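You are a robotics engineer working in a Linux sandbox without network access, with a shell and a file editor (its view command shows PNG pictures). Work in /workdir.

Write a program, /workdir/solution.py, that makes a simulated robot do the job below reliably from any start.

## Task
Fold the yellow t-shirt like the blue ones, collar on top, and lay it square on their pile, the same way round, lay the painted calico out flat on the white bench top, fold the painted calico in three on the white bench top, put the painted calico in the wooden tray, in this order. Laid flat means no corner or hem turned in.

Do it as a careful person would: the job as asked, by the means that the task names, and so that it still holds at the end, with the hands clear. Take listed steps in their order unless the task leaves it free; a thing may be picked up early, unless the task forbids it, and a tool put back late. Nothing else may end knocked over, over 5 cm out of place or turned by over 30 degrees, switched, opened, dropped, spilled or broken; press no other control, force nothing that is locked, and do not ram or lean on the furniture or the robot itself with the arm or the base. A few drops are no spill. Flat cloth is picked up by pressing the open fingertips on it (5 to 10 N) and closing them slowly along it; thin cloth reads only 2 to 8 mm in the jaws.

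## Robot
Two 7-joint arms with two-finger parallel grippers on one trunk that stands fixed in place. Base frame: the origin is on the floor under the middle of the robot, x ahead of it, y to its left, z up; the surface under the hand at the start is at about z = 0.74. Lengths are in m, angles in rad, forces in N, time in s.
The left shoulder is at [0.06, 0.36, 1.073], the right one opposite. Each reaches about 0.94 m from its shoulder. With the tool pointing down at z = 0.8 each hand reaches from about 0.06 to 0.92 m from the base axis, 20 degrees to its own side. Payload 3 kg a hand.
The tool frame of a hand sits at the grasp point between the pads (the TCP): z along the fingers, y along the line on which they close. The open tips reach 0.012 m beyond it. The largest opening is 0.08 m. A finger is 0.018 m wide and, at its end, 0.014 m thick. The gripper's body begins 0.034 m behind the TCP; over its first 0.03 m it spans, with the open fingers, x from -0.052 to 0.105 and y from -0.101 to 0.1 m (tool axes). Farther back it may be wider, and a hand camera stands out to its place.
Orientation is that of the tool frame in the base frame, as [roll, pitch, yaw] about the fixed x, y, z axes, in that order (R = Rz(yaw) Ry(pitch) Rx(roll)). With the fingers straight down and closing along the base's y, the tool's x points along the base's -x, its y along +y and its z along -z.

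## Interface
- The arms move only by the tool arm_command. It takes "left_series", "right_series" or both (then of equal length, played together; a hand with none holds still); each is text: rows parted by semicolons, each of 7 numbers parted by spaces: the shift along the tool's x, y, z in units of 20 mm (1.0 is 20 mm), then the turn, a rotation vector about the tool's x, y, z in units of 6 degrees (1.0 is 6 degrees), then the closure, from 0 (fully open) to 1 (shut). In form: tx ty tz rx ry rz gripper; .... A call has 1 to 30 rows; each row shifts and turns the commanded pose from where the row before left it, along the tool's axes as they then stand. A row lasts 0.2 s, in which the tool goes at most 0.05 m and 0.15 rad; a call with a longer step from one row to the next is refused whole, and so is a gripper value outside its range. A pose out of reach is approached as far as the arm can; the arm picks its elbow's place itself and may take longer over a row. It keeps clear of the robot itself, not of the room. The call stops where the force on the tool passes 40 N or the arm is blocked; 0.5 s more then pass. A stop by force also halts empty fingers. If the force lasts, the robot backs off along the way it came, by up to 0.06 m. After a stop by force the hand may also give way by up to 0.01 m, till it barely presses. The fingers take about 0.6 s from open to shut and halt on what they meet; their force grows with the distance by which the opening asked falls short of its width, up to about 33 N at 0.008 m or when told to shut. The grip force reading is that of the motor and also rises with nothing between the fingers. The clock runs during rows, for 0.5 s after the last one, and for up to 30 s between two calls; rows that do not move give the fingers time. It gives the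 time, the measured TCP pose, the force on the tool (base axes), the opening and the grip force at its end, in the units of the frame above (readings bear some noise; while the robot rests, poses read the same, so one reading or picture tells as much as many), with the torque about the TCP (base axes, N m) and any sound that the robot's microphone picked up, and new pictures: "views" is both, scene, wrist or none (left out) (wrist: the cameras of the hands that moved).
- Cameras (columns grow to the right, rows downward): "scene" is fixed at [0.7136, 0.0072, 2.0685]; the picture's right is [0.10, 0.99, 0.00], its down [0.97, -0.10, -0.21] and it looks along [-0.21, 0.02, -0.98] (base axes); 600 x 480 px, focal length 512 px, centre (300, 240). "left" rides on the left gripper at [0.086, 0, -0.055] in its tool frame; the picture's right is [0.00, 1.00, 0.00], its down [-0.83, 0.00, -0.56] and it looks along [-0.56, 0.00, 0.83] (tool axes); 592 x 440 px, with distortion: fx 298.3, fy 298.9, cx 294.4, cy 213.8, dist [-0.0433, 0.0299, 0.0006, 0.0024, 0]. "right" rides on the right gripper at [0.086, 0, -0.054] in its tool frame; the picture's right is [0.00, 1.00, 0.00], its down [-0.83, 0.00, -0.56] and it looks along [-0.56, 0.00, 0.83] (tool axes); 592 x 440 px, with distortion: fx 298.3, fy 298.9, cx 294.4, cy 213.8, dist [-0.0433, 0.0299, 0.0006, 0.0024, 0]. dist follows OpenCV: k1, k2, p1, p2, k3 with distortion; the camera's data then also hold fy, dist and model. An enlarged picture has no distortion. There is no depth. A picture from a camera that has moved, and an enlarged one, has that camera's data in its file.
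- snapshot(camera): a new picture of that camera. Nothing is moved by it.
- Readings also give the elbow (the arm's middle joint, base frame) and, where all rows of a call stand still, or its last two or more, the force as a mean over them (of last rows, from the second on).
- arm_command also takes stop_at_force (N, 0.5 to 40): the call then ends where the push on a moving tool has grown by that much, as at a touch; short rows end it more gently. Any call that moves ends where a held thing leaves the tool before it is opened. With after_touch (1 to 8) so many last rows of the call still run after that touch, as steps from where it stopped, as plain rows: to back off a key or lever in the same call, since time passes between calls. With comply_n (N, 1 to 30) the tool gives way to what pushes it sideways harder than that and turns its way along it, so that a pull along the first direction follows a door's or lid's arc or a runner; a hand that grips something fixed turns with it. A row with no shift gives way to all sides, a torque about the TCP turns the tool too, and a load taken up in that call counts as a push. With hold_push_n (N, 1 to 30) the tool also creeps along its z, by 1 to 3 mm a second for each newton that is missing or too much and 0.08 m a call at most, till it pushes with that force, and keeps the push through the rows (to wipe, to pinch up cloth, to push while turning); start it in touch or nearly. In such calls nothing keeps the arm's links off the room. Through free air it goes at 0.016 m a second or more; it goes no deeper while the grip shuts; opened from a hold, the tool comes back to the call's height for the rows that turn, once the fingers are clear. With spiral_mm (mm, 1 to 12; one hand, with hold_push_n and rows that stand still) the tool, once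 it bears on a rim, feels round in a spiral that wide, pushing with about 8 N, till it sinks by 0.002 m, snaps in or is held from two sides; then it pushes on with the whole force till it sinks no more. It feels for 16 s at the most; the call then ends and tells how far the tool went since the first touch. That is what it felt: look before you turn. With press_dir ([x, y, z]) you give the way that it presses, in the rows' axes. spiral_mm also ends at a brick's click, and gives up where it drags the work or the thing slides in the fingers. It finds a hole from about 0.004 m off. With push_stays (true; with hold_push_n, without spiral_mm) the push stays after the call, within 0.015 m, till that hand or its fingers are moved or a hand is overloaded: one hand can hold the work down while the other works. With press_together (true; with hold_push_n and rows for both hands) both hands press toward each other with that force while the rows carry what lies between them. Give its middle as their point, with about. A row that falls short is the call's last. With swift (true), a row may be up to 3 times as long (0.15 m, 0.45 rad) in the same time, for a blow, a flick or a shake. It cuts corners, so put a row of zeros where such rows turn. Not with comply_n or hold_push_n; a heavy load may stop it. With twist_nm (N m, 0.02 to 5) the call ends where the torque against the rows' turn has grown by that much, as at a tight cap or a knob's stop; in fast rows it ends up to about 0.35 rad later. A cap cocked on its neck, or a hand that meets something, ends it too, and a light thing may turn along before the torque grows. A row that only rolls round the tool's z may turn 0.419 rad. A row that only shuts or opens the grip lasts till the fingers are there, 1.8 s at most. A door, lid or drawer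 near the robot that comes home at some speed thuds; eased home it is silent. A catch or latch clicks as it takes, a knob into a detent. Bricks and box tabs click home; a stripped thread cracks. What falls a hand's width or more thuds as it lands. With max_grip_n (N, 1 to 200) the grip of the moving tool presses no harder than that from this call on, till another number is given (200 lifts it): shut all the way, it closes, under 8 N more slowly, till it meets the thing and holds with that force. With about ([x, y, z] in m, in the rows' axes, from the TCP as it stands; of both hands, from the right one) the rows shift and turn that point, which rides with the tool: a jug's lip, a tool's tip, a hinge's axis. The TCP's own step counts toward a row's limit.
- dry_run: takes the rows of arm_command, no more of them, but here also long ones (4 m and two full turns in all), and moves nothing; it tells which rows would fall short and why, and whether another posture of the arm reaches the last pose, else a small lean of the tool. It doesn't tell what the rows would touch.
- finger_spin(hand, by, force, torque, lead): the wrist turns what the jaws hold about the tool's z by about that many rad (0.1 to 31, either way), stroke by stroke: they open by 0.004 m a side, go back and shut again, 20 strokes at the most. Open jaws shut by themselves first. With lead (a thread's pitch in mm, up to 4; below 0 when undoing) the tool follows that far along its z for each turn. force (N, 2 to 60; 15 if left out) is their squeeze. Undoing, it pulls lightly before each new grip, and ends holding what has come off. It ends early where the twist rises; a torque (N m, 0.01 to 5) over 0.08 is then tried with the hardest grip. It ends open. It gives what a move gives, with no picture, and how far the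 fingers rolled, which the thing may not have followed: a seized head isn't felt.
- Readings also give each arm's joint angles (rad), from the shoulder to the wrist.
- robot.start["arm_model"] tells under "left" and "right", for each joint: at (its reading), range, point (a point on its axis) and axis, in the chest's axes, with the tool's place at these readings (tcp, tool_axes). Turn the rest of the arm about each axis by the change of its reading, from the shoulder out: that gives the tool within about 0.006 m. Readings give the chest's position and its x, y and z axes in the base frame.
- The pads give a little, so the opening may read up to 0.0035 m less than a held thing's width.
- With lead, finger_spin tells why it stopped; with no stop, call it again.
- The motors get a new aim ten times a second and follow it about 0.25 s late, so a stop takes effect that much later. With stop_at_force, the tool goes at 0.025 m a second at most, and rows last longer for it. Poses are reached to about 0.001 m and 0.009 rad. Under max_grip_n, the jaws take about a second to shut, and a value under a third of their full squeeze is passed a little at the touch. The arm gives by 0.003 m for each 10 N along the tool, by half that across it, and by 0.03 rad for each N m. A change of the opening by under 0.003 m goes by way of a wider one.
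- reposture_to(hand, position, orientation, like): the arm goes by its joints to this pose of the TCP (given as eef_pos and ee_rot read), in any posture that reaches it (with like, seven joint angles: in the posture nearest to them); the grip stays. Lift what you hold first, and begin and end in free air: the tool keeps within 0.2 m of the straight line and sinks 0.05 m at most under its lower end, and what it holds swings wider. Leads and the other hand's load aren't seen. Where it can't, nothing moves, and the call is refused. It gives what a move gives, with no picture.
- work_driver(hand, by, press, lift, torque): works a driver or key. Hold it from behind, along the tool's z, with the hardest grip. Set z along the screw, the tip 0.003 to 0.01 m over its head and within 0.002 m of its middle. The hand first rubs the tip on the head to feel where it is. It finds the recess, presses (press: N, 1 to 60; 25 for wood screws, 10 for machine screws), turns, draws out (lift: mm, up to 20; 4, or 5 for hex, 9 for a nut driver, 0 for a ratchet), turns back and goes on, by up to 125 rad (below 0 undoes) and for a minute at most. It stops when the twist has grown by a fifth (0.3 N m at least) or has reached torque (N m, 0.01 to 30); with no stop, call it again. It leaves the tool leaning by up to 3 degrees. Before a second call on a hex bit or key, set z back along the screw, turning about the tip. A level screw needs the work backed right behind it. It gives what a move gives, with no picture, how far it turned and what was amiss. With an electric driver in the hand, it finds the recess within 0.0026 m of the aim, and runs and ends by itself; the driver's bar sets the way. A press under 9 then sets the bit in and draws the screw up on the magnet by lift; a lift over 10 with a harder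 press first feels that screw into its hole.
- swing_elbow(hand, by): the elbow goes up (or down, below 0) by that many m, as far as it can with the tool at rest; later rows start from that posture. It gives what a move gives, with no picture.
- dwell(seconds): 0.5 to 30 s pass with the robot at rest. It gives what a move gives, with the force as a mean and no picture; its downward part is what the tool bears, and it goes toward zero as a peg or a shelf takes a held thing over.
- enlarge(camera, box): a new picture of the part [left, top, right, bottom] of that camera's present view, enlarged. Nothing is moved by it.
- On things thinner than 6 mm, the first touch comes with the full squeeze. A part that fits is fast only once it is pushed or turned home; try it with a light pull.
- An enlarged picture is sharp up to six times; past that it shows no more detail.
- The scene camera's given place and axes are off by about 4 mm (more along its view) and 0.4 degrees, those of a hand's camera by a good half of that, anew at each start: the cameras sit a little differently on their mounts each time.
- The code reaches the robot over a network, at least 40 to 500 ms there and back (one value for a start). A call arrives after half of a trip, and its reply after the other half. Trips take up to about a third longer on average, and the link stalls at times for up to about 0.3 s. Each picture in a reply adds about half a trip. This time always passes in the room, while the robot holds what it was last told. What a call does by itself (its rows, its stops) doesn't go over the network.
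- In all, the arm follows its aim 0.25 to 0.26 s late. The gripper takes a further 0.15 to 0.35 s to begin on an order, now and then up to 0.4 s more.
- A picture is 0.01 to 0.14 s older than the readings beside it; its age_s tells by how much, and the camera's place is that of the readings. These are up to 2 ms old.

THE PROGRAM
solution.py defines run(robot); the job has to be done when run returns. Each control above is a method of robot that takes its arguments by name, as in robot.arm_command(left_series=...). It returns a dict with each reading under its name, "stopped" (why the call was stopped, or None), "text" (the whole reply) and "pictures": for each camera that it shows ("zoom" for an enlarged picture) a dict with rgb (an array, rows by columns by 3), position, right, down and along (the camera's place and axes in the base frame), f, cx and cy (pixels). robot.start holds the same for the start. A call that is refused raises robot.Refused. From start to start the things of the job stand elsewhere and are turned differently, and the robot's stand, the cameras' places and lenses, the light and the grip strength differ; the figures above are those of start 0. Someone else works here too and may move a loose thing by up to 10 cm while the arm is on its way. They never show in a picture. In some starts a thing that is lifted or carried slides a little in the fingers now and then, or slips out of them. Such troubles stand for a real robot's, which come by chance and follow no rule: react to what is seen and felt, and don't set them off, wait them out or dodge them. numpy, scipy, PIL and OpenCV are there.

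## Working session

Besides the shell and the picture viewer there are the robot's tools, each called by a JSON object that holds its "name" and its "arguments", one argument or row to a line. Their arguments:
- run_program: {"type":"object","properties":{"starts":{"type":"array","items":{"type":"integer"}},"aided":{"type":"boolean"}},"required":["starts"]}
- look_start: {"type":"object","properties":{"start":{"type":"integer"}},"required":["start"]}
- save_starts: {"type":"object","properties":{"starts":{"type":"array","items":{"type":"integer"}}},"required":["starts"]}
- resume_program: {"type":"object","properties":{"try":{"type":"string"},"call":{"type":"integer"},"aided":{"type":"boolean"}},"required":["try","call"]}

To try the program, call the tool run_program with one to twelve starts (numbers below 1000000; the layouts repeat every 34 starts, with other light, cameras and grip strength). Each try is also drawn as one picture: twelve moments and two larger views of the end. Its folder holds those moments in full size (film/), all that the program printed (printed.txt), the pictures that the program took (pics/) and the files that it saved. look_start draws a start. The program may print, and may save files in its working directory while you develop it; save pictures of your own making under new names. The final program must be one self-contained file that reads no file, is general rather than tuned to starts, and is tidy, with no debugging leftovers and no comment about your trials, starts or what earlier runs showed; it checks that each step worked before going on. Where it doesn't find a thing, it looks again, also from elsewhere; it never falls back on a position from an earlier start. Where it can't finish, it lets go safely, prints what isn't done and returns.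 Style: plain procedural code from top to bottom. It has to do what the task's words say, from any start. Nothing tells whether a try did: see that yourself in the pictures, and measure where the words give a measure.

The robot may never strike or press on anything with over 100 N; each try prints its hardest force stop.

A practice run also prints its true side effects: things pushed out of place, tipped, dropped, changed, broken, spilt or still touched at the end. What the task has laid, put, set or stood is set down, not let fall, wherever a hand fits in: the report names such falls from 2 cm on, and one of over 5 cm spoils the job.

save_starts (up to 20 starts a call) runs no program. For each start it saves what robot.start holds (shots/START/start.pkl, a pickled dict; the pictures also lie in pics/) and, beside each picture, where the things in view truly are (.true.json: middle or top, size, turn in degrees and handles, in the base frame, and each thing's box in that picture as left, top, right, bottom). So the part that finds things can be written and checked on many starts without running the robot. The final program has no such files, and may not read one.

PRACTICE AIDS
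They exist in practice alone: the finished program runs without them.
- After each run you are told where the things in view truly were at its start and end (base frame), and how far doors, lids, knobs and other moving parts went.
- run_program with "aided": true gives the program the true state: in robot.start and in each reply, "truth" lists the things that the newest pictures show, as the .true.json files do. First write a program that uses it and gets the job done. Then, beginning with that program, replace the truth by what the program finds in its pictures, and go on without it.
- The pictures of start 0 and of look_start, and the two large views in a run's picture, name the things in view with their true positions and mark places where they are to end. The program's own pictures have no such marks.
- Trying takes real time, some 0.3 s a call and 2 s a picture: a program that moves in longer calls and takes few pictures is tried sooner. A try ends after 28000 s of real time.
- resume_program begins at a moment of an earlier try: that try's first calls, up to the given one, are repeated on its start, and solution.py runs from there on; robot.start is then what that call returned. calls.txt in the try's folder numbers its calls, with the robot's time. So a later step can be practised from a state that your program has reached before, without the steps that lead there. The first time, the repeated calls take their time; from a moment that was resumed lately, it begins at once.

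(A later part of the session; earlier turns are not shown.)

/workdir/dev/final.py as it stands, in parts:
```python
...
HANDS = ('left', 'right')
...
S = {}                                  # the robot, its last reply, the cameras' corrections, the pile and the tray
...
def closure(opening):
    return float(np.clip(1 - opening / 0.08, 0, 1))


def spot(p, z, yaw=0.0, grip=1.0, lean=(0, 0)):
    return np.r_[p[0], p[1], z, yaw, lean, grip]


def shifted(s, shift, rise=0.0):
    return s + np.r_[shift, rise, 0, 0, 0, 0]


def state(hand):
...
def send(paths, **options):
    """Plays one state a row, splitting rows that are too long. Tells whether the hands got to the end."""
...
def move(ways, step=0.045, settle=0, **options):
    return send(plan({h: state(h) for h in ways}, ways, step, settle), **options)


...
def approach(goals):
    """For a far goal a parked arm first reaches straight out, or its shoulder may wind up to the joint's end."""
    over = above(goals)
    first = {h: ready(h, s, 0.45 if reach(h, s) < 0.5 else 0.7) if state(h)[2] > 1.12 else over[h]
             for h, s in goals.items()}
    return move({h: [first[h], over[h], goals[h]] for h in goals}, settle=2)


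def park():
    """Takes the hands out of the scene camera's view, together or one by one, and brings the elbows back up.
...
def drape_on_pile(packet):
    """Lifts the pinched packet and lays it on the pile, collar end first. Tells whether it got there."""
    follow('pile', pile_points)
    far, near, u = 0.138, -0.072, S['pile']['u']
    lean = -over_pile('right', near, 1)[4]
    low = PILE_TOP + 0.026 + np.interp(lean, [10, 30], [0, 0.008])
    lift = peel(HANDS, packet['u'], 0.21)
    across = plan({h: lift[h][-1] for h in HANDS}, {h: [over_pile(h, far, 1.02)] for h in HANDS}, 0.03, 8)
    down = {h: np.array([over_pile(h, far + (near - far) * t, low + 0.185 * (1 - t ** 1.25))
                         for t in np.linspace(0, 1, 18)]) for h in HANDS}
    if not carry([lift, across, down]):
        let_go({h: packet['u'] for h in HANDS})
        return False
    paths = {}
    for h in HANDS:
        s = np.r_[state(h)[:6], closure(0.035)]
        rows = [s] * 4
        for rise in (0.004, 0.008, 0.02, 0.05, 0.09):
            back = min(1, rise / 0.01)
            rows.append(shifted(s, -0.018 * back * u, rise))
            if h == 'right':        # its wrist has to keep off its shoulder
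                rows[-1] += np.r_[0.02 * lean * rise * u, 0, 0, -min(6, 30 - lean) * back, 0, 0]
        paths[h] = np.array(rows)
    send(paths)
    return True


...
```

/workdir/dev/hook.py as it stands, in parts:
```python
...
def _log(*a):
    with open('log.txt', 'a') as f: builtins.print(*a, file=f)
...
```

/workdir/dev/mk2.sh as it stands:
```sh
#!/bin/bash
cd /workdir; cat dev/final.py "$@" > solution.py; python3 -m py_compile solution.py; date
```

View /tmp/f30.png

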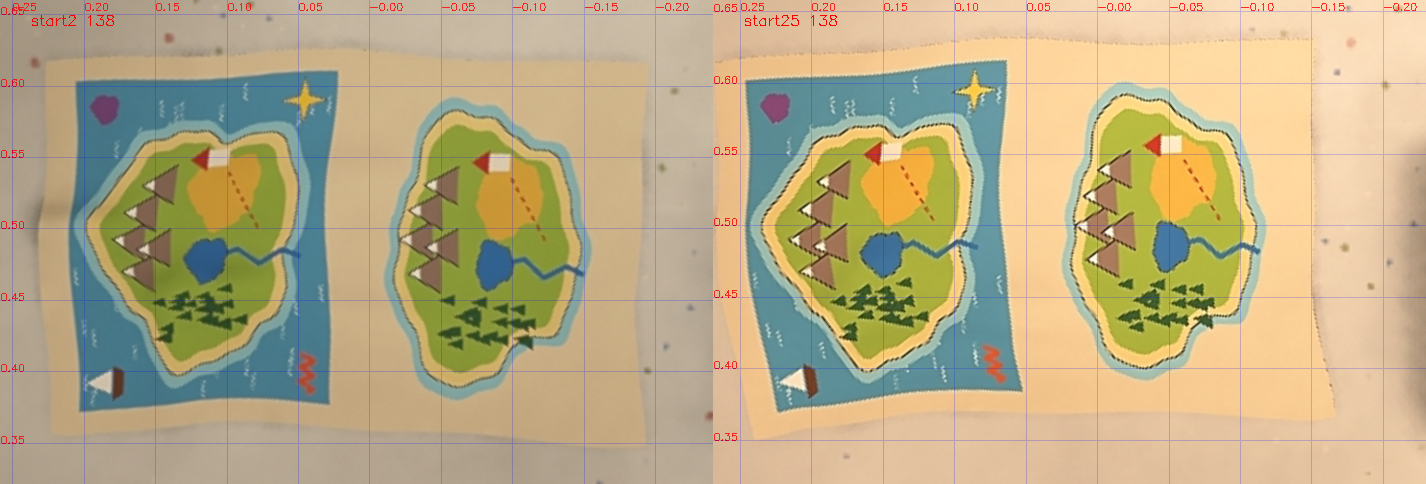

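```bash
cd /workdir && cat > dev/x6.py <<'EOF'


def run(robot):
    S.update(robot=robot, now=robot.start, grip={h: closure(robot.start[h + '_finger_gap']) for h in HANDS},
             warp=np.eye(2, 3), white={camera: np.array([0.09, 0.16]) for camera in HANDS + ('scene',)})
    park()
    def trial(name, p, z0, still, closing, push, **opt):
        s = spot(p, z0, -90, closure(0.075), (2, 0))
        approach({'left': shifted(s, (0, 0), 0.03)}) if state('left')[2] > 1.1 else move({'left': [shifted(s, (0, 0), 0.02)]}, settle=1)
        move({'left': [s]}, step=0.02, stop_at_force=8)
        a = state('left')
        rows = [a] * still + [np.r_[a[:6], a[6] + (1 - a[6]) * (i + 1) / 7] for i in range(closing)]
        try:
            ok = send({'left': np.array(rows)}, hold_push_n=push, **opt)
        except robot.Refused as e:
            _log(name, 'refused', e); return
        r = S['now']
        _log(name, p, f"z0 {a[2]:.4f} still {still} closing {closing} ->", str(r['stopped'])[:70], np.round(r['left_wrist_force'], 1), f"z {r['left_eef_pos'][2]:.4f} gap {r['left_finger_gap']:.4f}", np.round(r['left_joint angles'], 2))
        b = state('left'); move({'left': [np.r_[b[:2], b[2] + 0.012, b[3:]]]})
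    for p in ((0.36, 0.20), (0.36, 0.0)):
        for still in (3, 4, 5, 6, 8, 12):
            trial('still', p, 0.7605, still, 0, 7)
        for closing in (1, 2, 4):
            trial('close', p, 0.7605, 8, closing, 7)
        trial('stop15', p, 0.7605, 8, 4, 7, stop_at_force=15)
        trial('stop25', p, 0.7605, 8, 4, 7, stop_at_force=25)
        trial('long', p, 0.7605, 14, 4, 7)
EOF
bash dev/mk2.sh dev/hook.py dev/x6.py
```

```text
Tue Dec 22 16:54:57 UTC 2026
```

{"name": "run_program", "arguments": {
  "starts": [30,12,15]
}}

```text
start 30: the program ran to its end; ended at 183 s after 99 calls; force stops 1, the hardest at 40 N; side effects: none; picture: runs/031_start30/film.png
truly, at the start (base frame, m): yellow t-shirt middle [0.621, 0.186, 0.742]; painted calico middle [0.773, -0.247, 0.741]; white bench top top [0.647, 0.15, 0.74], turned -90.0 degrees; calico tray top [0.517, 0.575, 0.745], turned 0.0 degrees; folded blue t-shirt middle [0.455, -0.213, 0.771], turned -89.0 degrees; folded blue t-shirt middle [0.453, -0.21, 0.75], turned -91.0 degrees
truly, at the end (base frame, m): yellow t-shirt middle [0.55, 0.19, 0.742]; painted calico middle [0.773, -0.247, 0.741]; white bench top top [0.647, 0.15, 0.74], turned -90.0 degrees; calico tray top [0.517, 0.575, 0.745], turned 0.0 degrees; folded blue t-shirt middle [0.453, -0.21, 0.75], turned -91.0 degrees; folded blue t-shirt middle [0.455, -0.213, 0.771], turned -89.0 degrees

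start 12: the program ran to its end; ended at 166 s after 99 calls; force stops 0; side effects: painted tee is still touched; picture: runs/031_start12/film.png
truly, at the start (base frame, m): yellow t-shirt middle [0.478, 0.12, 0.742]; painted calico middle [0.664, -0.326, 0.741]; white bench top top [0.547, 0.1, 0.74], turned -90.0 degrees; calico tray top [0.51, 0.552, 0.745], turned -168.0 degrees; folded blue t-shirt middle [0.359, -0.242, 0.771], turned -89.0 degrees; wooden tray middle [0.51, 0.552, 0.752], turned -168.0 degrees
truly, at the end (base frame, m): yellow t-shirt middle [0.482, 0.119, 0.744]; painted calico middle [0.664, -0.326, 0.741]; white bench top top [0.547, 0.1, 0.74], turned -90.0 degrees; calico tray top [0.51, 0.552, 0.745], turned -168.0 degrees; folded blue t-shirt middle [0.357, -0.239, 0.75], turned -92.0 degrees; folded blue t-shirt middle [0.359, -0.242, 0.771], turned -89.0 degrees

start 15: the program ran to its end; ended at 186 s after 99 calls; force stops 2, the hardest at 40 N; side effects: none; picture: runs/031_start15/film.png
truly, at the start (base frame, m): yellow t-shirt middle [0.578, 0.17, 0.742]; painted calico middle [0.762, -0.272, 0.741]; white bench top top [0.647, 0.15, 0.74], turned -90.0 degrees; calico tray top [0.691, 0.604, 0.745], turned -1.0 degrees; folded blue t-shirt middle [0.455, -0.213, 0.771], turned -89.0 degrees; folded blue t-shirt middle [0.453, -0.21, 0.75], turned -91.0 degrees
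truly, at the end (base frame, m): yellow t-shirt middle [0.531, 0.175, 0.742]; painted calico middle [0.762, -0.272, 0.741]; white bench top top [0.647, 0.15, 0.74], turned -90.0 degrees; calico tray top [0.691, 0.604, 0.745], turned -1.0 degrees; folded blue t-shirt middle [0.453, -0.21, 0.75], turned -91.0 degrees; folded blue t-shirt middle [0.455, -0.213, 0.771], turned -89.0 degrees
```

```bash
cd /workdir && for s in 30 12 15; do echo == $s; cut -c1-230 runs/031_start$s/log.txt; done
```

```text
== 30
still (0.36, 0.2) z0 0.7608 still 3 closing 0 -> None [-0.1 -0.4  0.5] z 0.7545 gap 0.0750 [ 0.42  0.34 -0.11  2.8  -0.81 -0.03 -0.44]
still (0.36, 0.2) z0 0.7616 still 4 closing 0 -> None [0.  1.3 3.8] z 0.7540 gap 0.0750 [ 0.42  0.34 -0.1   2.79 -0.82 -0.03 -0.44]
still (0.36, 0.2) z0 0.7605 still 5 closing 0 -> None [2.  0.4 8.6] z 0.7540 gap 0.0748 [ 0.39  0.35 -0.08  2.79 -0.82 -0.03 -0.43]
still (0.36, 0.2) z0 0.7617 still 6 closing 0 -> None [3.  1.  8.8] z 0.7540 gap 0.0746 [ 0.4   0.35 -0.1   2.79 -0.85 -0.04 -0.42]
still (0.36, 0.2) z0 0.7598 still 8 closing 0 -> None [-0.1 -1.5  6.1] z 0.7538 gap 0.0750 [ 0.4   0.35 -0.09  2.79 -0.86 -0.03 -0.4 ]
still (0.36, 0.2) z0 0.7610 still 12 closing 0 -> None [ 2.   0.5 10.5] z 0.7539 gap 0.0748 [ 0.38  0.35 -0.08  2.78 -0.89 -0.03 -0.39]
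close (0.36, 0.2) z0 0.7606 still 8 closing 1 -> None [-1.9  2.   6.1] z 0.7538 gap 0.0646 [ 0.39  0.35 -0.09  2.78 -0.91 -0.03 -0.35]
close (0.36, 0.2) z0 0.7610 still 8 closing 2 -> None [0.5 1.9 9.5] z 0.7537 gap 0.0539 [ 0.39  0.35 -0.1   2.78 -0.93 -0.02 -0.34]
!SEND stopped in row 10 (left hand): the force on the tool passed its limit at 40 N (the reading t69 l(0.359,0.200,0.7541 g60.2/2)
close (0.36, 0.2) z0 0.7598 still 8 closing 4 -> stopped in row 10 (left hand): the force on the tool passed its limit  [-0.8  0.5  2.2] z 0.7541 gap 0.0602 [ 0.37  0.34 -0.07  2.78 -0.9  -0.01 -0.36]
!SEND stopped in row 9 (left hand): the force on the tool changed by as much as was asked; the c t77 l(0.360,0.198,0.7542 g64.4/0)
stop15 (0.36, 0.2) z0 0.7609 still 8 closing 4 -> stopped in row 9 (left hand): the force on the tool changed by as much [0.3 0.  1.1] z 0.7542 gap 0.0644 [ 0.37  0.35 -0.07  2.78 -0.91 -0.02 -0.36]
!SEND stopped in row 9 (left hand): the force on the tool changed by as much as was asked; the c t85 l(0.357,0.201,0.7536 g64.0/0)
stop25 (0.36, 0.2) z0 0.7605 still 8 closing 4 -> stopped in row 9 (left hand): the force on the tool changed by as much [0.3 2.3 3.9] z 0.7536 gap 0.0640 [ 0.38  0.35 -0.09  2.78 -0.93 -0.03 -0.34]
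long (0.36, 0.2) z0 0.7613 still 14 closing 4 -> None [-1.3  0.6  4.7] z 0.7538 gap 0.0322 [ 0.42  0.35 -0.13  2.77 -0.97 -0.04 -0.3 ]
still (0.36, 0.0) z0 0.7597 still 3 closing 0 -> None [-0.7  1.3  4.9] z 0.7537 gap 0.0745 [ 0.49  0.5   0.28  2.43 -0.64  0.26 -0.21]
still (0.36, 0.0) z0 0.7601 still 4 closing 0 -> None [1.  1.8 7.2] z 0.7540 gap 0.0744 [ 0.49  0.5   0.28  2.42 -0.65  0.26 -0.21]
still (0.36, 0.0) z0 0.7600 still 5 closing 0 -> None [-2.1 -0.1  6. ] z 0.7534 gap 0.0748 [ 0.48  0.5   0.3   2.42 -0.64  0.26 -0.21]
still (0.36, 0.0) z0 0.7605 still 6 closing 0 -> None [0.9 1.  7. ] z 0.7537 gap 0.0750 [ 0.48  0.51  0.29  2.42 -0.64  0.26 -0.21]
still (0.36, 0.0) z0 0.7611 still 8 closing 0 -> None [-0.2  2.4  5.7] z 0.7533 gap 0.0751 [ 0.48  0.51  0.3   2.42 -0.64  0.26 -0.22]
still (0.36, 0.0) z0 0.7609 still 12 closing 0 -> None [0.  1.7 6.9] z 0.7535 gap 0.0750 [ 0.48  0.5   0.29  2.42 -0.65  0.26 -0.21]
close (0.36, 0.0) z0 0.7613 still 8 closing 1 -> None [-4.2  0.9  7.2] z 0.7534 gap 0.0653 [ 0.48  0.5   0.29  2.42 -0.65  0.26 -0.2 ]
close (0.36, 0.0) z0 0.7600 still 8 closing 2 -> None [-4.1  0.5  7.4] z 0.7532 gap 0.0544 [ 0.48  0.51  0.29  2.42 -0.65  0.27 -0.2 ]
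close (0.36, 0.0) z0 0.7604 still 8 closing 4 -> None [-0.7  0.1  3. ] z 0.7531 gap 0.0323 [ 0.49  0.5   0.28  2.42 -0.66  0.26 -0.19]
!SEND stopped in row 9 (left hand): the force on the tool changed by as much as was asked; the c t164 l(0.360,0.000,0.7533 g64.3/0)
stop15 (0.36, 0.0) z0 0.7614 still 8 closing 4 -> stopped in row 9 (left hand): the force on the tool changed by as much [ 0.3 -0.4  0.4] z 0.7533 gap 0.0643 [ 0.47  0.51  0.3   2.42 -0.64  0.27 -0.22]
!SEND stopped in row 10 (left hand): the force on the tool changed by as much as was asked; the  t172 l(0.357,-0.001,0.7534 g54.2/0)
stop25 (0.36, 0.0) z0 0.7603 still 8 closing 4 -> stopped in row 10 (left hand): the force on the tool changed by as muc [-1.4  0.2  1.8] z 0.7534 gap 0.0542 [ 0.48  0.51  0.3   2.43 -0.65  0.27 -0.2 ]
long (0.36, 0.0) z0 0.7614 still 14 closing 4 -> None [-1.5 -0.7  3.9] z 0.7531 gap 0.0324 [ 0.47  0.51  0.3   2.42 -0.65  0.27 -0.21]
== 12
still (0.36, 0.2) z0 0.7601 still 3 closing 0 -> None [ 1.2 -1.2  8.4] z 0.7559 gap 0.0747 [ 0.4   0.34 -0.09  2.8  -0.82 -0.02 -0.43]
still (0.36, 0.2) z0 0.7606 still 4 closing 0 -> None [ 1.1  0.8 11.5] z 0.7556 gap 0.0746 [ 0.35  0.34 -0.05  2.79 -0.82 -0.01 -0.44]
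still (0.36, 0.2) z0 0.7598 still 5 closing 0 -> None [0.6 0.3 6.1] z 0.7560 gap 0.0746 [ 0.39  0.34 -0.08  2.79 -0.86 -0.02 -0.4 ]
still (0.36, 0.2) z0 0.7598 still 6 closing 0 -> None [-2.2  1.   6.9] z 0.7554 gap 0.0752 [ 0.34  0.34 -0.03  2.79 -0.84 -0.   -0.43]
still (0.36, 0.2) z0 0.7614 still 8 closing 0 -> None [0.6 0.2 7.2] z 0.7559 gap 0.0748 [ 0.36  0.34 -0.06  2.79 -0.88 -0.02 -0.39]
still (0.36, 0.2) z0 0.7615 still 12 closing 0 -> None [0.1 1.1 6.4] z 0.7560 gap 0.0750 [ 0.37  0.34 -0.07  2.79 -0.91 -0.02 -0.37]
close (0.36, 0.2) z0 0.7620 still 8 closing 1 -> None [-1.3  0.   7.3] z 0.7557 gap 0.0624 [ 0.35  0.34 -0.06  2.78 -0.91 -0.01 -0.36]
close (0.36, 0.2) z0 0.7615 still 8 closing 2 -> None [-0.8  0.1  8.9] z 0.7556 gap 0.0555 [ 0.36  0.34 -0.07  2.78 -0.93 -0.02 -0.34]
close (0.36, 0.2) z0 0.7596 still 8 closing 4 -> None [0.8 0.5 6.1] z 0.7553 gap 0.0316 [ 0.35  0.34 -0.06  2.78 -0.94 -0.01 -0.34]
!SEND stopped in row 5 (left hand): the force on the tool changed by as much as was asked; the c t68 l(0.360,0.200,0.7560 g74.9/0)
stop15 (0.36, 0.2) z0 0.7596 still 8 closing 4 -> stopped in row 5 (left hand): the force on the tool changed by as much [0.  0.9 4.6] z 0.7560 gap 0.0749 [ 0.32  0.34 -0.03  2.78 -0.93  0.   -0.35]
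stop25 (0.36, 0.2) z0 0.7602 still 8 closing 4 -> None [ 2.  -0.1  8. ] z 0.7555 gap 0.0319 [ 0.35  0.34 -0.07  2.77 -0.97 -0.02 -0.31]
long (0.36, 0.2) z0 0.7600 still 14 closing 4 -> None [-0.5 -1.3  6.6] z 0.7554 gap 0.0301 [ 0.31  0.34 -0.02  2.77 -0.94  0.   -0.34]
still (0.36, 0.0) z0 0.7605 still 3 closing 0 -> None [-0.9  1.6  7.5] z 0.7555 gap 0.0753 [ 0.47  0.5   0.3   2.43 -0.66  0.26 -0.2 ]
still (0.36, 0.0) z0 0.7600 still 4 closing 0 -> None [-0.2  1.3  7.5] z 0.7558 gap 0.0753 [ 0.47  0.5   0.3   2.43 -0.65  0.27 -0.2 ]
still (0.36, 0.0) z0 0.7606 still 5 closing 0 -> None [0.2 1.4 6. ] z 0.7559 gap 0.0753 [ 0.47  0.5   0.31  2.42 -0.65  0.27 -0.2 ]
still (0.36, 0.0) z0 0.7603 still 6 closing 0 -> None [0.  0.6 6.5] z 0.7558 gap 0.0753 [ 0.47  0.5   0.3   2.42 -0.66  0.27 -0.2 ]
still (0.36, 0.0) z0 0.7608 still 8 closing 0 -> None [-1.4  0.9  6.9] z 0.7557 gap 0.0753 [ 0.47  0.5   0.3   2.43 -0.66  0.28 -0.19]
still (0.36, 0.0) z0 0.7606 still 12 closing 0 -> None [0.3 0.8 7.6] z 0.7558 gap 0.0753 [ 0.47  0.5   0.3   2.42 -0.66  0.27 -0.2 ]
close (0.36, 0.0) z0 0.7609 still 8 closing 1 -> None [0.3 0.4 6.6] z 0.7555 gap 0.0632 [ 0.46  0.5   0.31  2.42 -0.65  0.28 -0.2 ]
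close (0.36, 0.0) z0 0.7610 still 8 closing 2 -> None [-0.1 -0.2  5.6] z 0.7557 gap 0.0528 [ 0.48  0.5   0.3   2.43 -0.67  0.26 -0.18]
close (0.36, 0.0) z0 0.7612 still 8 closing 4 -> None [ 0.5 -0.9  6.2] z 0.7553 gap 0.0327 [ 0.47  0.5   0.3   2.42 -0.66  0.26 -0.2 ]
stop15 (0.36, 0.0) z0 0.7606 still 8 closing 4 -> None [-0.5 -0.6  6.8] z 0.7552 gap 0.0299 [ 0.47  0.5   0.3   2.43 -0.66  0.26 -0.19]
stop25 (0.36, 0.0) z0 0.7606 still 8 closing 4 -> None [0.5 0.5 6.1] z 0.7558 gap 0.0319 [ 0.48  0.5   0.3   2.42 -0.67  0.26 -0.19]
long (0.36, 0.0) z0 0.7605 still 14 closing 4 -> None [-0.7 -0.3  6. ] z 0.7554 gap 0.0319 [ 0.48  0.5   0.3   2.42 -0.66  0.27 -0.19]
== 15
still (0.36, 0.2) z0 0.7611 still 3 closing 0 -> None [ 0.7  0.4 -0.1] z 0.7545 gap 0.0771 [ 0.42  0.34 -0.1   2.79 -0.8  -0.04 -0.45]
still (0.36, 0.2) z0 0.7601 still 4 closing 0 -> None [ 2.   1.5 11.5] z 0.7539 gap 0.0751 [ 0.42  0.34 -0.11  2.79 -0.82 -0.03 -0.43]
still (0.36, 0.2) z0 0.7602 still 5 closing 0 -> None [1.  0.3 9.4] z 0.7537 gap 0.0751 [ 0.38  0.34 -0.08  2.79 -0.82 -0.03 -0.44]
still (0.36, 0.2) z0 0.7603 still 6 closing 0 -> None [2.  1.1 5.9] z 0.7538 gap 0.0753 [ 0.4   0.35 -0.09  2.79 -0.85 -0.03 -0.41]
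still (0.36, 0.2) z0 0.7602 still 8 closing 0 -> None [1.4 1.  6.1] z 0.7537 gap 0.0753 [ 0.39  0.35 -0.09  2.79 -0.86 -0.03 -0.4 ]
still (0.36, 0.2) z0 0.7600 still 12 closing 0 -> None [1.6 0.6 7. ] z 0.7539 gap 0.0753 [ 0.39  0.35 -0.09  2.78 -0.88 -0.03 -0.39]
close (0.36, 0.2) z0 0.7622 still 8 closing 1 -> None [-0.5  1.2  1.7] z 0.7540 gap 0.0643 [ 0.4   0.35 -0.1   2.78 -0.9  -0.03 -0.36]
!SEND stopped in row 10 (left hand): the force on the tool passed its limit at 40 N (the reading t59 l(0.360,0.200,0.7539 g44.2/0)
close (0.36, 0.2) z0 0.7614 still 8 closing 2 -> stopped in row 10 (left hand): the force on the tool passed its limit  [-0.7  0.   2.4] z 0.7539 gap 0.0442 [ 0.4   0.35 -0.11  2.78 -0.92 -0.03 -0.35]
!SEND stopped in row 11 (left hand): the force on the tool passed its limit at 40 N (the reading t66 l(0.361,0.200,0.7540 g43.0/0)
close (0.36, 0.2) z0 0.7600 still 8 closing 4 -> stopped in row 11 (left hand): the force on the tool passed its limit  [0.  0.1 2.1] z 0.7540 gap 0.0430 [ 0.38  0.35 -0.09  2.78 -0.92 -0.02 -0.35]
!SEND stopped in row 4 (left hand): the force on the tool changed by as much as was asked; the c t72 l(0.358,0.200,0.7560 g75.1/0)
stop15 (0.36, 0.2) z0 0.7599 still 8 closing 4 -> stopped in row 4 (left hand): the force on the tool changed by as much [-0.6  0.6  3.9] z 0.7560 gap 0.0751 [ 0.34  0.34 -0.05  2.79 -0.92 -0.01 -0.35]
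stop25 (0.36, 0.2) z0 0.7598 still 8 closing 4 -> None [-0.9  1.8  4.6] z 0.7555 gap 0.0321 [ 0.32  0.34 -0.03  2.78 -0.92 -0.   -0.36]
long (0.36, 0.2) z0 0.7608 still 14 closing 4 -> None [-0.2  0.6  5.5] z 0.7555 gap 0.0323 [ 0.33  0.34 -0.04  2.77 -0.95 -0.01 -0.33]
still (0.36, 0.0) z0 0.7606 still 3 closing 0 -> None [0.  0.8 9.2] z 0.7554 gap 0.0750 [ 0.47  0.5   0.3   2.42 -0.66  0.27 -0.2 ]
still (0.36, 0.0) z0 0.7604 still 4 closing 0 -> None [-0.6  1.7  6.5] z 0.7554 gap 0.0750 [ 0.47  0.5   0.3   2.42 -0.66  0.27 -0.2 ]
still (0.36, 0.0) z0 0.7606 still 5 closing 0 -> None [0.5 1.4 6.9] z 0.7552 gap 0.0750 [ 0.47  0.5   0.3   2.42 -0.65  0.27 -0.2 ]
still (0.36, 0.0) z0 0.7595 still 6 closing 0 -> None [-1.1  1.7  6.4] z 0.7556 gap 0.0750 [ 0.47  0.5   0.3   2.43 -0.66  0.26 -0.2 ]
still (0.36, 0.0) z0 0.7617 still 8 closing 0 -> None [-0.3  0.9  6.1] z 0.7550 gap 0.0750 [ 0.46  0.5   0.31  2.43 -0.65  0.27 -0.2 ]
still (0.36, 0.0) z0 0.7599 still 12 closing 0 -> None [0.9 1.1 6.5] z 0.7554 gap 0.0750 [ 0.47  0.5   0.31  2.42 -0.65  0.28 -0.2 ]
close (0.36, 0.0) z0 0.7610 still 8 closing 1 -> None [-1.1  0.1  5.7] z 0.7550 gap 0.0626 [ 0.46  0.5   0.31  2.42 -0.65  0.28 -0.2 ]
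close (0.36, 0.0) z0 0.7606 still 8 closing 2 -> None [-0.4 -0.7  5.3] z 0.7552 gap 0.0534 [ 0.47  0.5   0.31  2.43 -0.66  0.27 -0.2 ]
close (0.36, 0.0) z0 0.7605 still 8 closing 4 -> None [-0.4  1.4  7.9] z 0.7549 gap 0.0310 [ 0.47  0.5   0.3   2.42 -0.66  0.27 -0.2 ]
stop15 (0.36, 0.0) z0 0.7600 still 8 closing 4 -> None [-1.1  1.6  7.3] z 0.7548 gap 0.0317 [ 0.47  0.5   0.3   2.42 -0.66  0.27 -0.2 ]
stop25 (0.36, 0.0) z0 0.7611 still 8 closing 4 -> None [0.6 0.2 7.9] z 0.7545 gap 0.0310 [ 0.46  0.5   0.31  2.42 -0.65  0.27 -0.2 ]
long (0.36, 0.0) z0 0.7587 still 14 closing 4 -> None [-1.   0.2  8.6] z 0.7547 gap 0.0308 [ 0.49  0.5   0.29  2.42 -0.67  0.26 -0.17]
```

```bash
cd /workdir && sed -i 's/far, near, u = 0.138, -0.072, /far, near, u = 0.141, -0.068, /' dev/final.py && grep -n "far, near, u" dev/final.py && bash dev/mk2.sh dev/hook.py
```

```text
739:    far, near, u = 0.141, -0.068, S['pile']['u']
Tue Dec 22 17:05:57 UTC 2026
```

{"name": "run_program", "arguments": {
  "starts": [2057,2063,2069,2071,2056,2040,2041,2044,2045,2046,2047,2048]
}}

```text
start 2057: the program ran to its end; ended at 409 s after 142 calls; force stops 0; side effects: none; picture: runs/032_start2057/film.png
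truly, at the start (base frame, m): yellow t-shirt middle [0.578, 0.12, 0.742]; painted calico middle [0.75, -0.325, 0.741]; white bench top top [0.647, 0.1, 0.74], turned -90.0 degrees; calico tray top [0.521, 0.565, 0.745], turned -172.0 degrees; folded blue t-shirt middle [0.453, -0.295, 0.771], turned -90.0 degrees; folded blue t-shirt middle [0.452, -0.292, 0.75], turned -92.0 degrees; wooden tray middle [0.521, 0.565, 0.752], turned -172.0 degrees
truly, at the end (base frame, m): yellow t-shirt middle [0.451, -0.296, 0.794]; painted calico middle [0.517, 0.563, 0.752]; white bench top top [0.647, 0.1, 0.74], turned -90.0 degrees; calico tray top [0.521, 0.565, 0.745], turned -172.0 degrees
Done.

start 2063: the program ran to its end; ended at 387 s after 147 calls; force stops 0; side effects: none; picture: runs/032_start2063/film.png
truly, at the start (base frame, m): yellow t-shirt middle [0.478, 0.07, 0.742]; painted calico middle [0.657, -0.379, 0.741]; white bench top top [0.547, 0.05, 0.74], turned -90.0 degrees; calico tray top [0.474, 0.455, 0.745], turned -177.0 degrees; folded blue t-shirt middle [0.355, -0.3, 0.771], turned -85.0 degrees; folded blue t-shirt middle [0.356, -0.294, 0.75], turned -87.0 degrees; wooden tray middle [0.474, 0.455, 0.752], turned -177.0 degrees
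truly, at the end (base frame, m): yellow t-shirt middle [0.347, -0.302, 0.796]; painted calico middle [0.475, 0.452, 0.75]; white bench top top [0.547, 0.05, 0.74], turned -90.0 degrees; calico tray top [0.474, 0.455, 0.745], turned -177.0 degrees
Done.

start 2069: the program ran to its end; ended at 349 s after 144 calls; force stops 0; side effects: none; picture: runs/032_start2069/film.png
truly, at the start (base frame, m): yellow t-shirt middle [0.552, 0.193, 0.742]; painted calico middle [0.742, -0.236, 0.741]; white bench top top [0.647, 0.15, 0.74], turned -90.0 degrees; calico tray top [0.517, 0.575, 0.745], turned 0.0 degrees; folded blue t-shirt middle [0.452, -0.219, 0.771], turned -87.0 degrees; folded blue t-shirt middle [0.452, -0.214, 0.75], turned -89.0 degrees; wooden tray middle [0.517, 0.575, 0.752], turned 0.0 degrees
truly, at the end (base frame, m): yellow t-shirt middle [0.449, -0.219, 0.795]; painted calico middle [0.514, 0.575, 0.75]; white bench top top [0.647, 0.15, 0.74], turned -90.0 degrees; calico tray top [0.517, 0.575, 0.745], turned 0.0 degrees
Done.

start 2071: the program ran to its end; ended at 389 s after 158 calls; force stops 0; side effects: none; picture: runs/032_start2071/film.png
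truly, at the start (base frame, m): yellow t-shirt middle [0.578, 0.07, 0.742]; painted calico middle [0.78, -0.37, 0.741]; white bench top top [0.647, 0.05, 0.74], turned -90.0 degrees; calico tray top [0.542, 0.486, 0.745], turned 14.0 degrees; folded blue t-shirt middle [0.45, -0.356, 0.771], turned -89.0 degrees; folded blue t-shirt middle [0.448, -0.352, 0.75], turned -91.0 degrees; wooden tray middle [0.542, 0.486, 0.752], turned 14.0 degrees
truly, at the end (base frame, m): yellow t-shirt middle [0.455, -0.356, 0.795]; painted calico middle [0.544, 0.489, 0.751]; white bench top top [0.647, 0.05, 0.74], turned -90.0 degrees; calico tray top [0.542, 0.486, 0.745], turned 14.0 degrees
Done.

start 2056: the program ran to its end; ended at 455 s after 154 calls; force stops 0; side effects: none; picture: runs/032_start2056/film.png
truly, at the start (base frame, m): yellow t-shirt middle [0.578, 0.22, 0.742]; painted calico middle [0.744, -0.213, 0.741]; white bench top top [0.647, 0.2, 0.74], turned -90.0 degrees; calico tray top [0.511, 0.655, 0.745], turned 171.0 degrees; folded blue t-shirt middle [0.451, -0.187, 0.771], turned -88.0 degrees; folded blue t-shirt middle [0.45, -0.183, 0.75], turned -90.0 degrees; wooden tray middle [0.511, 0.655, 0.752], turned 171.0 degrees
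truly, at the end (base frame, m): yellow t-shirt middle [0.448, -0.178, 0.794]; painted calico middle [0.508, 0.649, 0.75]; white bench top top [0.647, 0.2, 0.74], turned -90.0 degrees; calico tray top [0.511, 0.655, 0.745], turned 171.0 degrees
Done.

start 2040: the program ran to its end; ended at 344 s after 127 calls; force stops 0; side effects: none; picture: runs/032_start2040/film.png
truly, at the start (base frame, m): yellow t-shirt middle [0.478, 0.02, 0.742]; painted calico middle [0.676, -0.444, 0.741]; white bench top top [0.547, 0.0, 0.74], turned -90.0 degrees; calico tray top [0.384, 0.477, 0.745], turned -3.0 degrees; folded blue t-shirt middle [0.354, -0.372, 0.771], turned -93.0 degrees; folded blue t-shirt middle [0.353, -0.371, 0.75], turned -95.0 degrees
truly, at the end (base frame, m): yellow t-shirt middle [0.606, 0.046, 0.758]; painted calico middle [0.676, -0.444, 0.741]; white bench top top [0.547, 0.0, 0.74], turned -90.0 degrees; calico tray top [0.384, 0.477, 0.745], turned -3.0 degrees
Not done: fold the yellow shirt and lay it on the pile (it has come out of its folds); lay the calico flat; fold the calico in three; put the calico in the tray

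start 2041: the program ran to its end; ended at 397 s after 159 calls; force stops 0; side effects: none; picture: runs/032_start2041/film.png
truly, at the start (base frame, m): yellow t-shirt middle [0.587, 0.088, 0.742]; painted calico middle [0.722, -0.366, 0.751]; white bench top top [0.647, 0.05, 0.74], turned -90.0 degrees; calico tray top [0.517, 0.475, 0.745], turned 0.0 degrees; folded blue t-shirt middle [0.453, -0.261, 0.771], turned -87.0 degrees; folded blue t-shirt middle [0.453, -0.257, 0.75], turned -90.0 degrees; wooden tray middle [0.517, 0.475, 0.752], turned 0.0 degrees
truly, at the end (base frame, m): yellow t-shirt middle [0.459, -0.258, 0.794]; painted calico middle [0.526, 0.475, 0.75]; white bench top top [0.647, 0.05, 0.74], turned -90.0 degrees; calico tray top [0.517, 0.475, 0.745], turned 0.0 degrees
Done.

start 2044: the program ran to its end; ended at 372 s after 148 calls; force stops 0; side effects: none; picture: runs/032_start2044/film.png
truly, at the start (base frame, m): yellow t-shirt middle [0.512, 0.134, 0.742]; painted calico middle [0.712, -0.326, 0.741]; white bench top top [0.597, 0.1, 0.74], turned -90.0 degrees; calico tray top [0.467, 0.525, 0.745], turned 0.0 degrees; folded blue t-shirt middle [0.404, -0.272, 0.771], turned -86.0 degrees; folded blue t-shirt middle [0.404, -0.267, 0.75], turned -89.0 degrees; wooden tray middle [0.467, 0.525, 0.752], turned 0.0 degrees
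truly, at the end (base frame, m): yellow t-shirt middle [0.396, -0.264, 0.796]; painted calico middle [0.468, 0.531, 0.75]; white bench top top [0.597, 0.1, 0.74], turned -90.0 degrees; calico tray top [0.467, 0.525, 0.745], turned 0.0 degrees
Done.

start 2045: the program ran to its end; ended at 393 s after 147 calls; force stops 0; side effects: none; picture: runs/032_start2045/film.png
truly, at the start (base frame, m): yellow t-shirt middle [0.516, 0.088, 0.742]; painted calico middle [0.699, -0.347, 0.741]; white bench top top [0.597, 0.05, 0.74], turned -90.0 degrees; calico tray top [0.467, 0.475, 0.745], turned 0.0 degrees; folded blue t-shirt middle [0.405, -0.328, 0.771], turned -88.0 degrees; wooden tray middle [0.467, 0.475, 0.752], turned 0.0 degrees
truly, at the end (base frame, m): yellow t-shirt middle [0.404, -0.328, 0.794]; painted calico middle [0.47, 0.479, 0.75]; white bench top top [0.597, 0.05, 0.74], turned -90.0 degrees; calico tray top [0.467, 0.475, 0.745], turned 0.0 degrees
Done.

start 2046: the program ran to its end; ended at 363 s after 148 calls; force stops 0; side effects: none; picture: runs/032_start2046/film.png
truly, at the start (base frame, m): yellow t-shirt middle [0.478, 0.12, 0.742]; painted calico middle [0.686, -0.32, 0.741]; white bench top top [0.547, 0.1, 0.74], turned -90.0 degrees; calico tray top [0.425, 0.549, 0.745], turned -165.0 degrees; folded blue t-shirt middle [0.353, -0.278, 0.771], turned -92.0 degrees; folded blue t-shirt middle [0.352, -0.277, 0.75], turned -95.0 degrees
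truly, at the end (base frame, m): yellow t-shirt middle [0.353, -0.28, 0.795]; painted calico middle [0.429, 0.542, 0.75]; white bench top top [0.547, 0.1, 0.74], turned -90.0 degrees; calico tray top [0.425, 0.549, 0.745], turned -165.0 degrees
Done.

start 2047: the program ran to its end; ended at 412 s after 157 calls; force stops 1, the hardest at 40 N; side effects: none; picture: runs/032_start2047/film.png
truly, at the start (base frame, m): yellow t-shirt middle [0.578, 0.24, 0.742]; painted calico middle [0.752, -0.198, 0.741]; white bench top top [0.647, 0.2, 0.74], turned -90.0 degrees; calico tray top [0.517, 0.625, 0.745], turned 0.0 degrees; folded blue t-shirt middle [0.451, -0.166, 0.771], turned -91.0 degrees; wooden tray middle [0.517, 0.625, 0.752], turned 0.0 degrees
truly, at the end (base frame, m): yellow t-shirt middle [0.446, -0.162, 0.793]; painted calico middle [0.518, 0.628, 0.752]; white bench top top [0.647, 0.2, 0.74], turned -90.0 degrees; calico tray top [0.517, 0.625, 0.745], turned 0.0 degrees
Done.

start 2048: the program ran to its end; ended at 353 s after 144 calls; force stops 0; side effects: none; picture: runs/032_start2048/film.png
truly, at the start (base frame, m): yellow t-shirt middle [0.588, 0.147, 0.742]; painted calico middle [0.767, -0.295, 0.741]; white bench top top [0.647, 0.1, 0.74], turned -90.0 degrees; calico tray top [0.517, 0.525, 0.745], turned 0.0 degrees; folded blue t-shirt middle [0.46, -0.263, 0.771], turned -86.0 degrees; folded blue t-shirt middle [0.461, -0.258, 0.75], turned -89.0 degrees; wooden tray middle [0.517, 0.525, 0.752], turned 0.0 degrees
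truly, at the end (base frame, m): yellow t-shirt middle [0.462, -0.257, 0.794]; painted calico middle [0.515, 0.525, 0.75]; white bench top top [0.647, 0.1, 0.74], turned -90.0 degrees; calico tray top [0.517, 0.527, 0.745], turned 0.0 degrees
Done.
```

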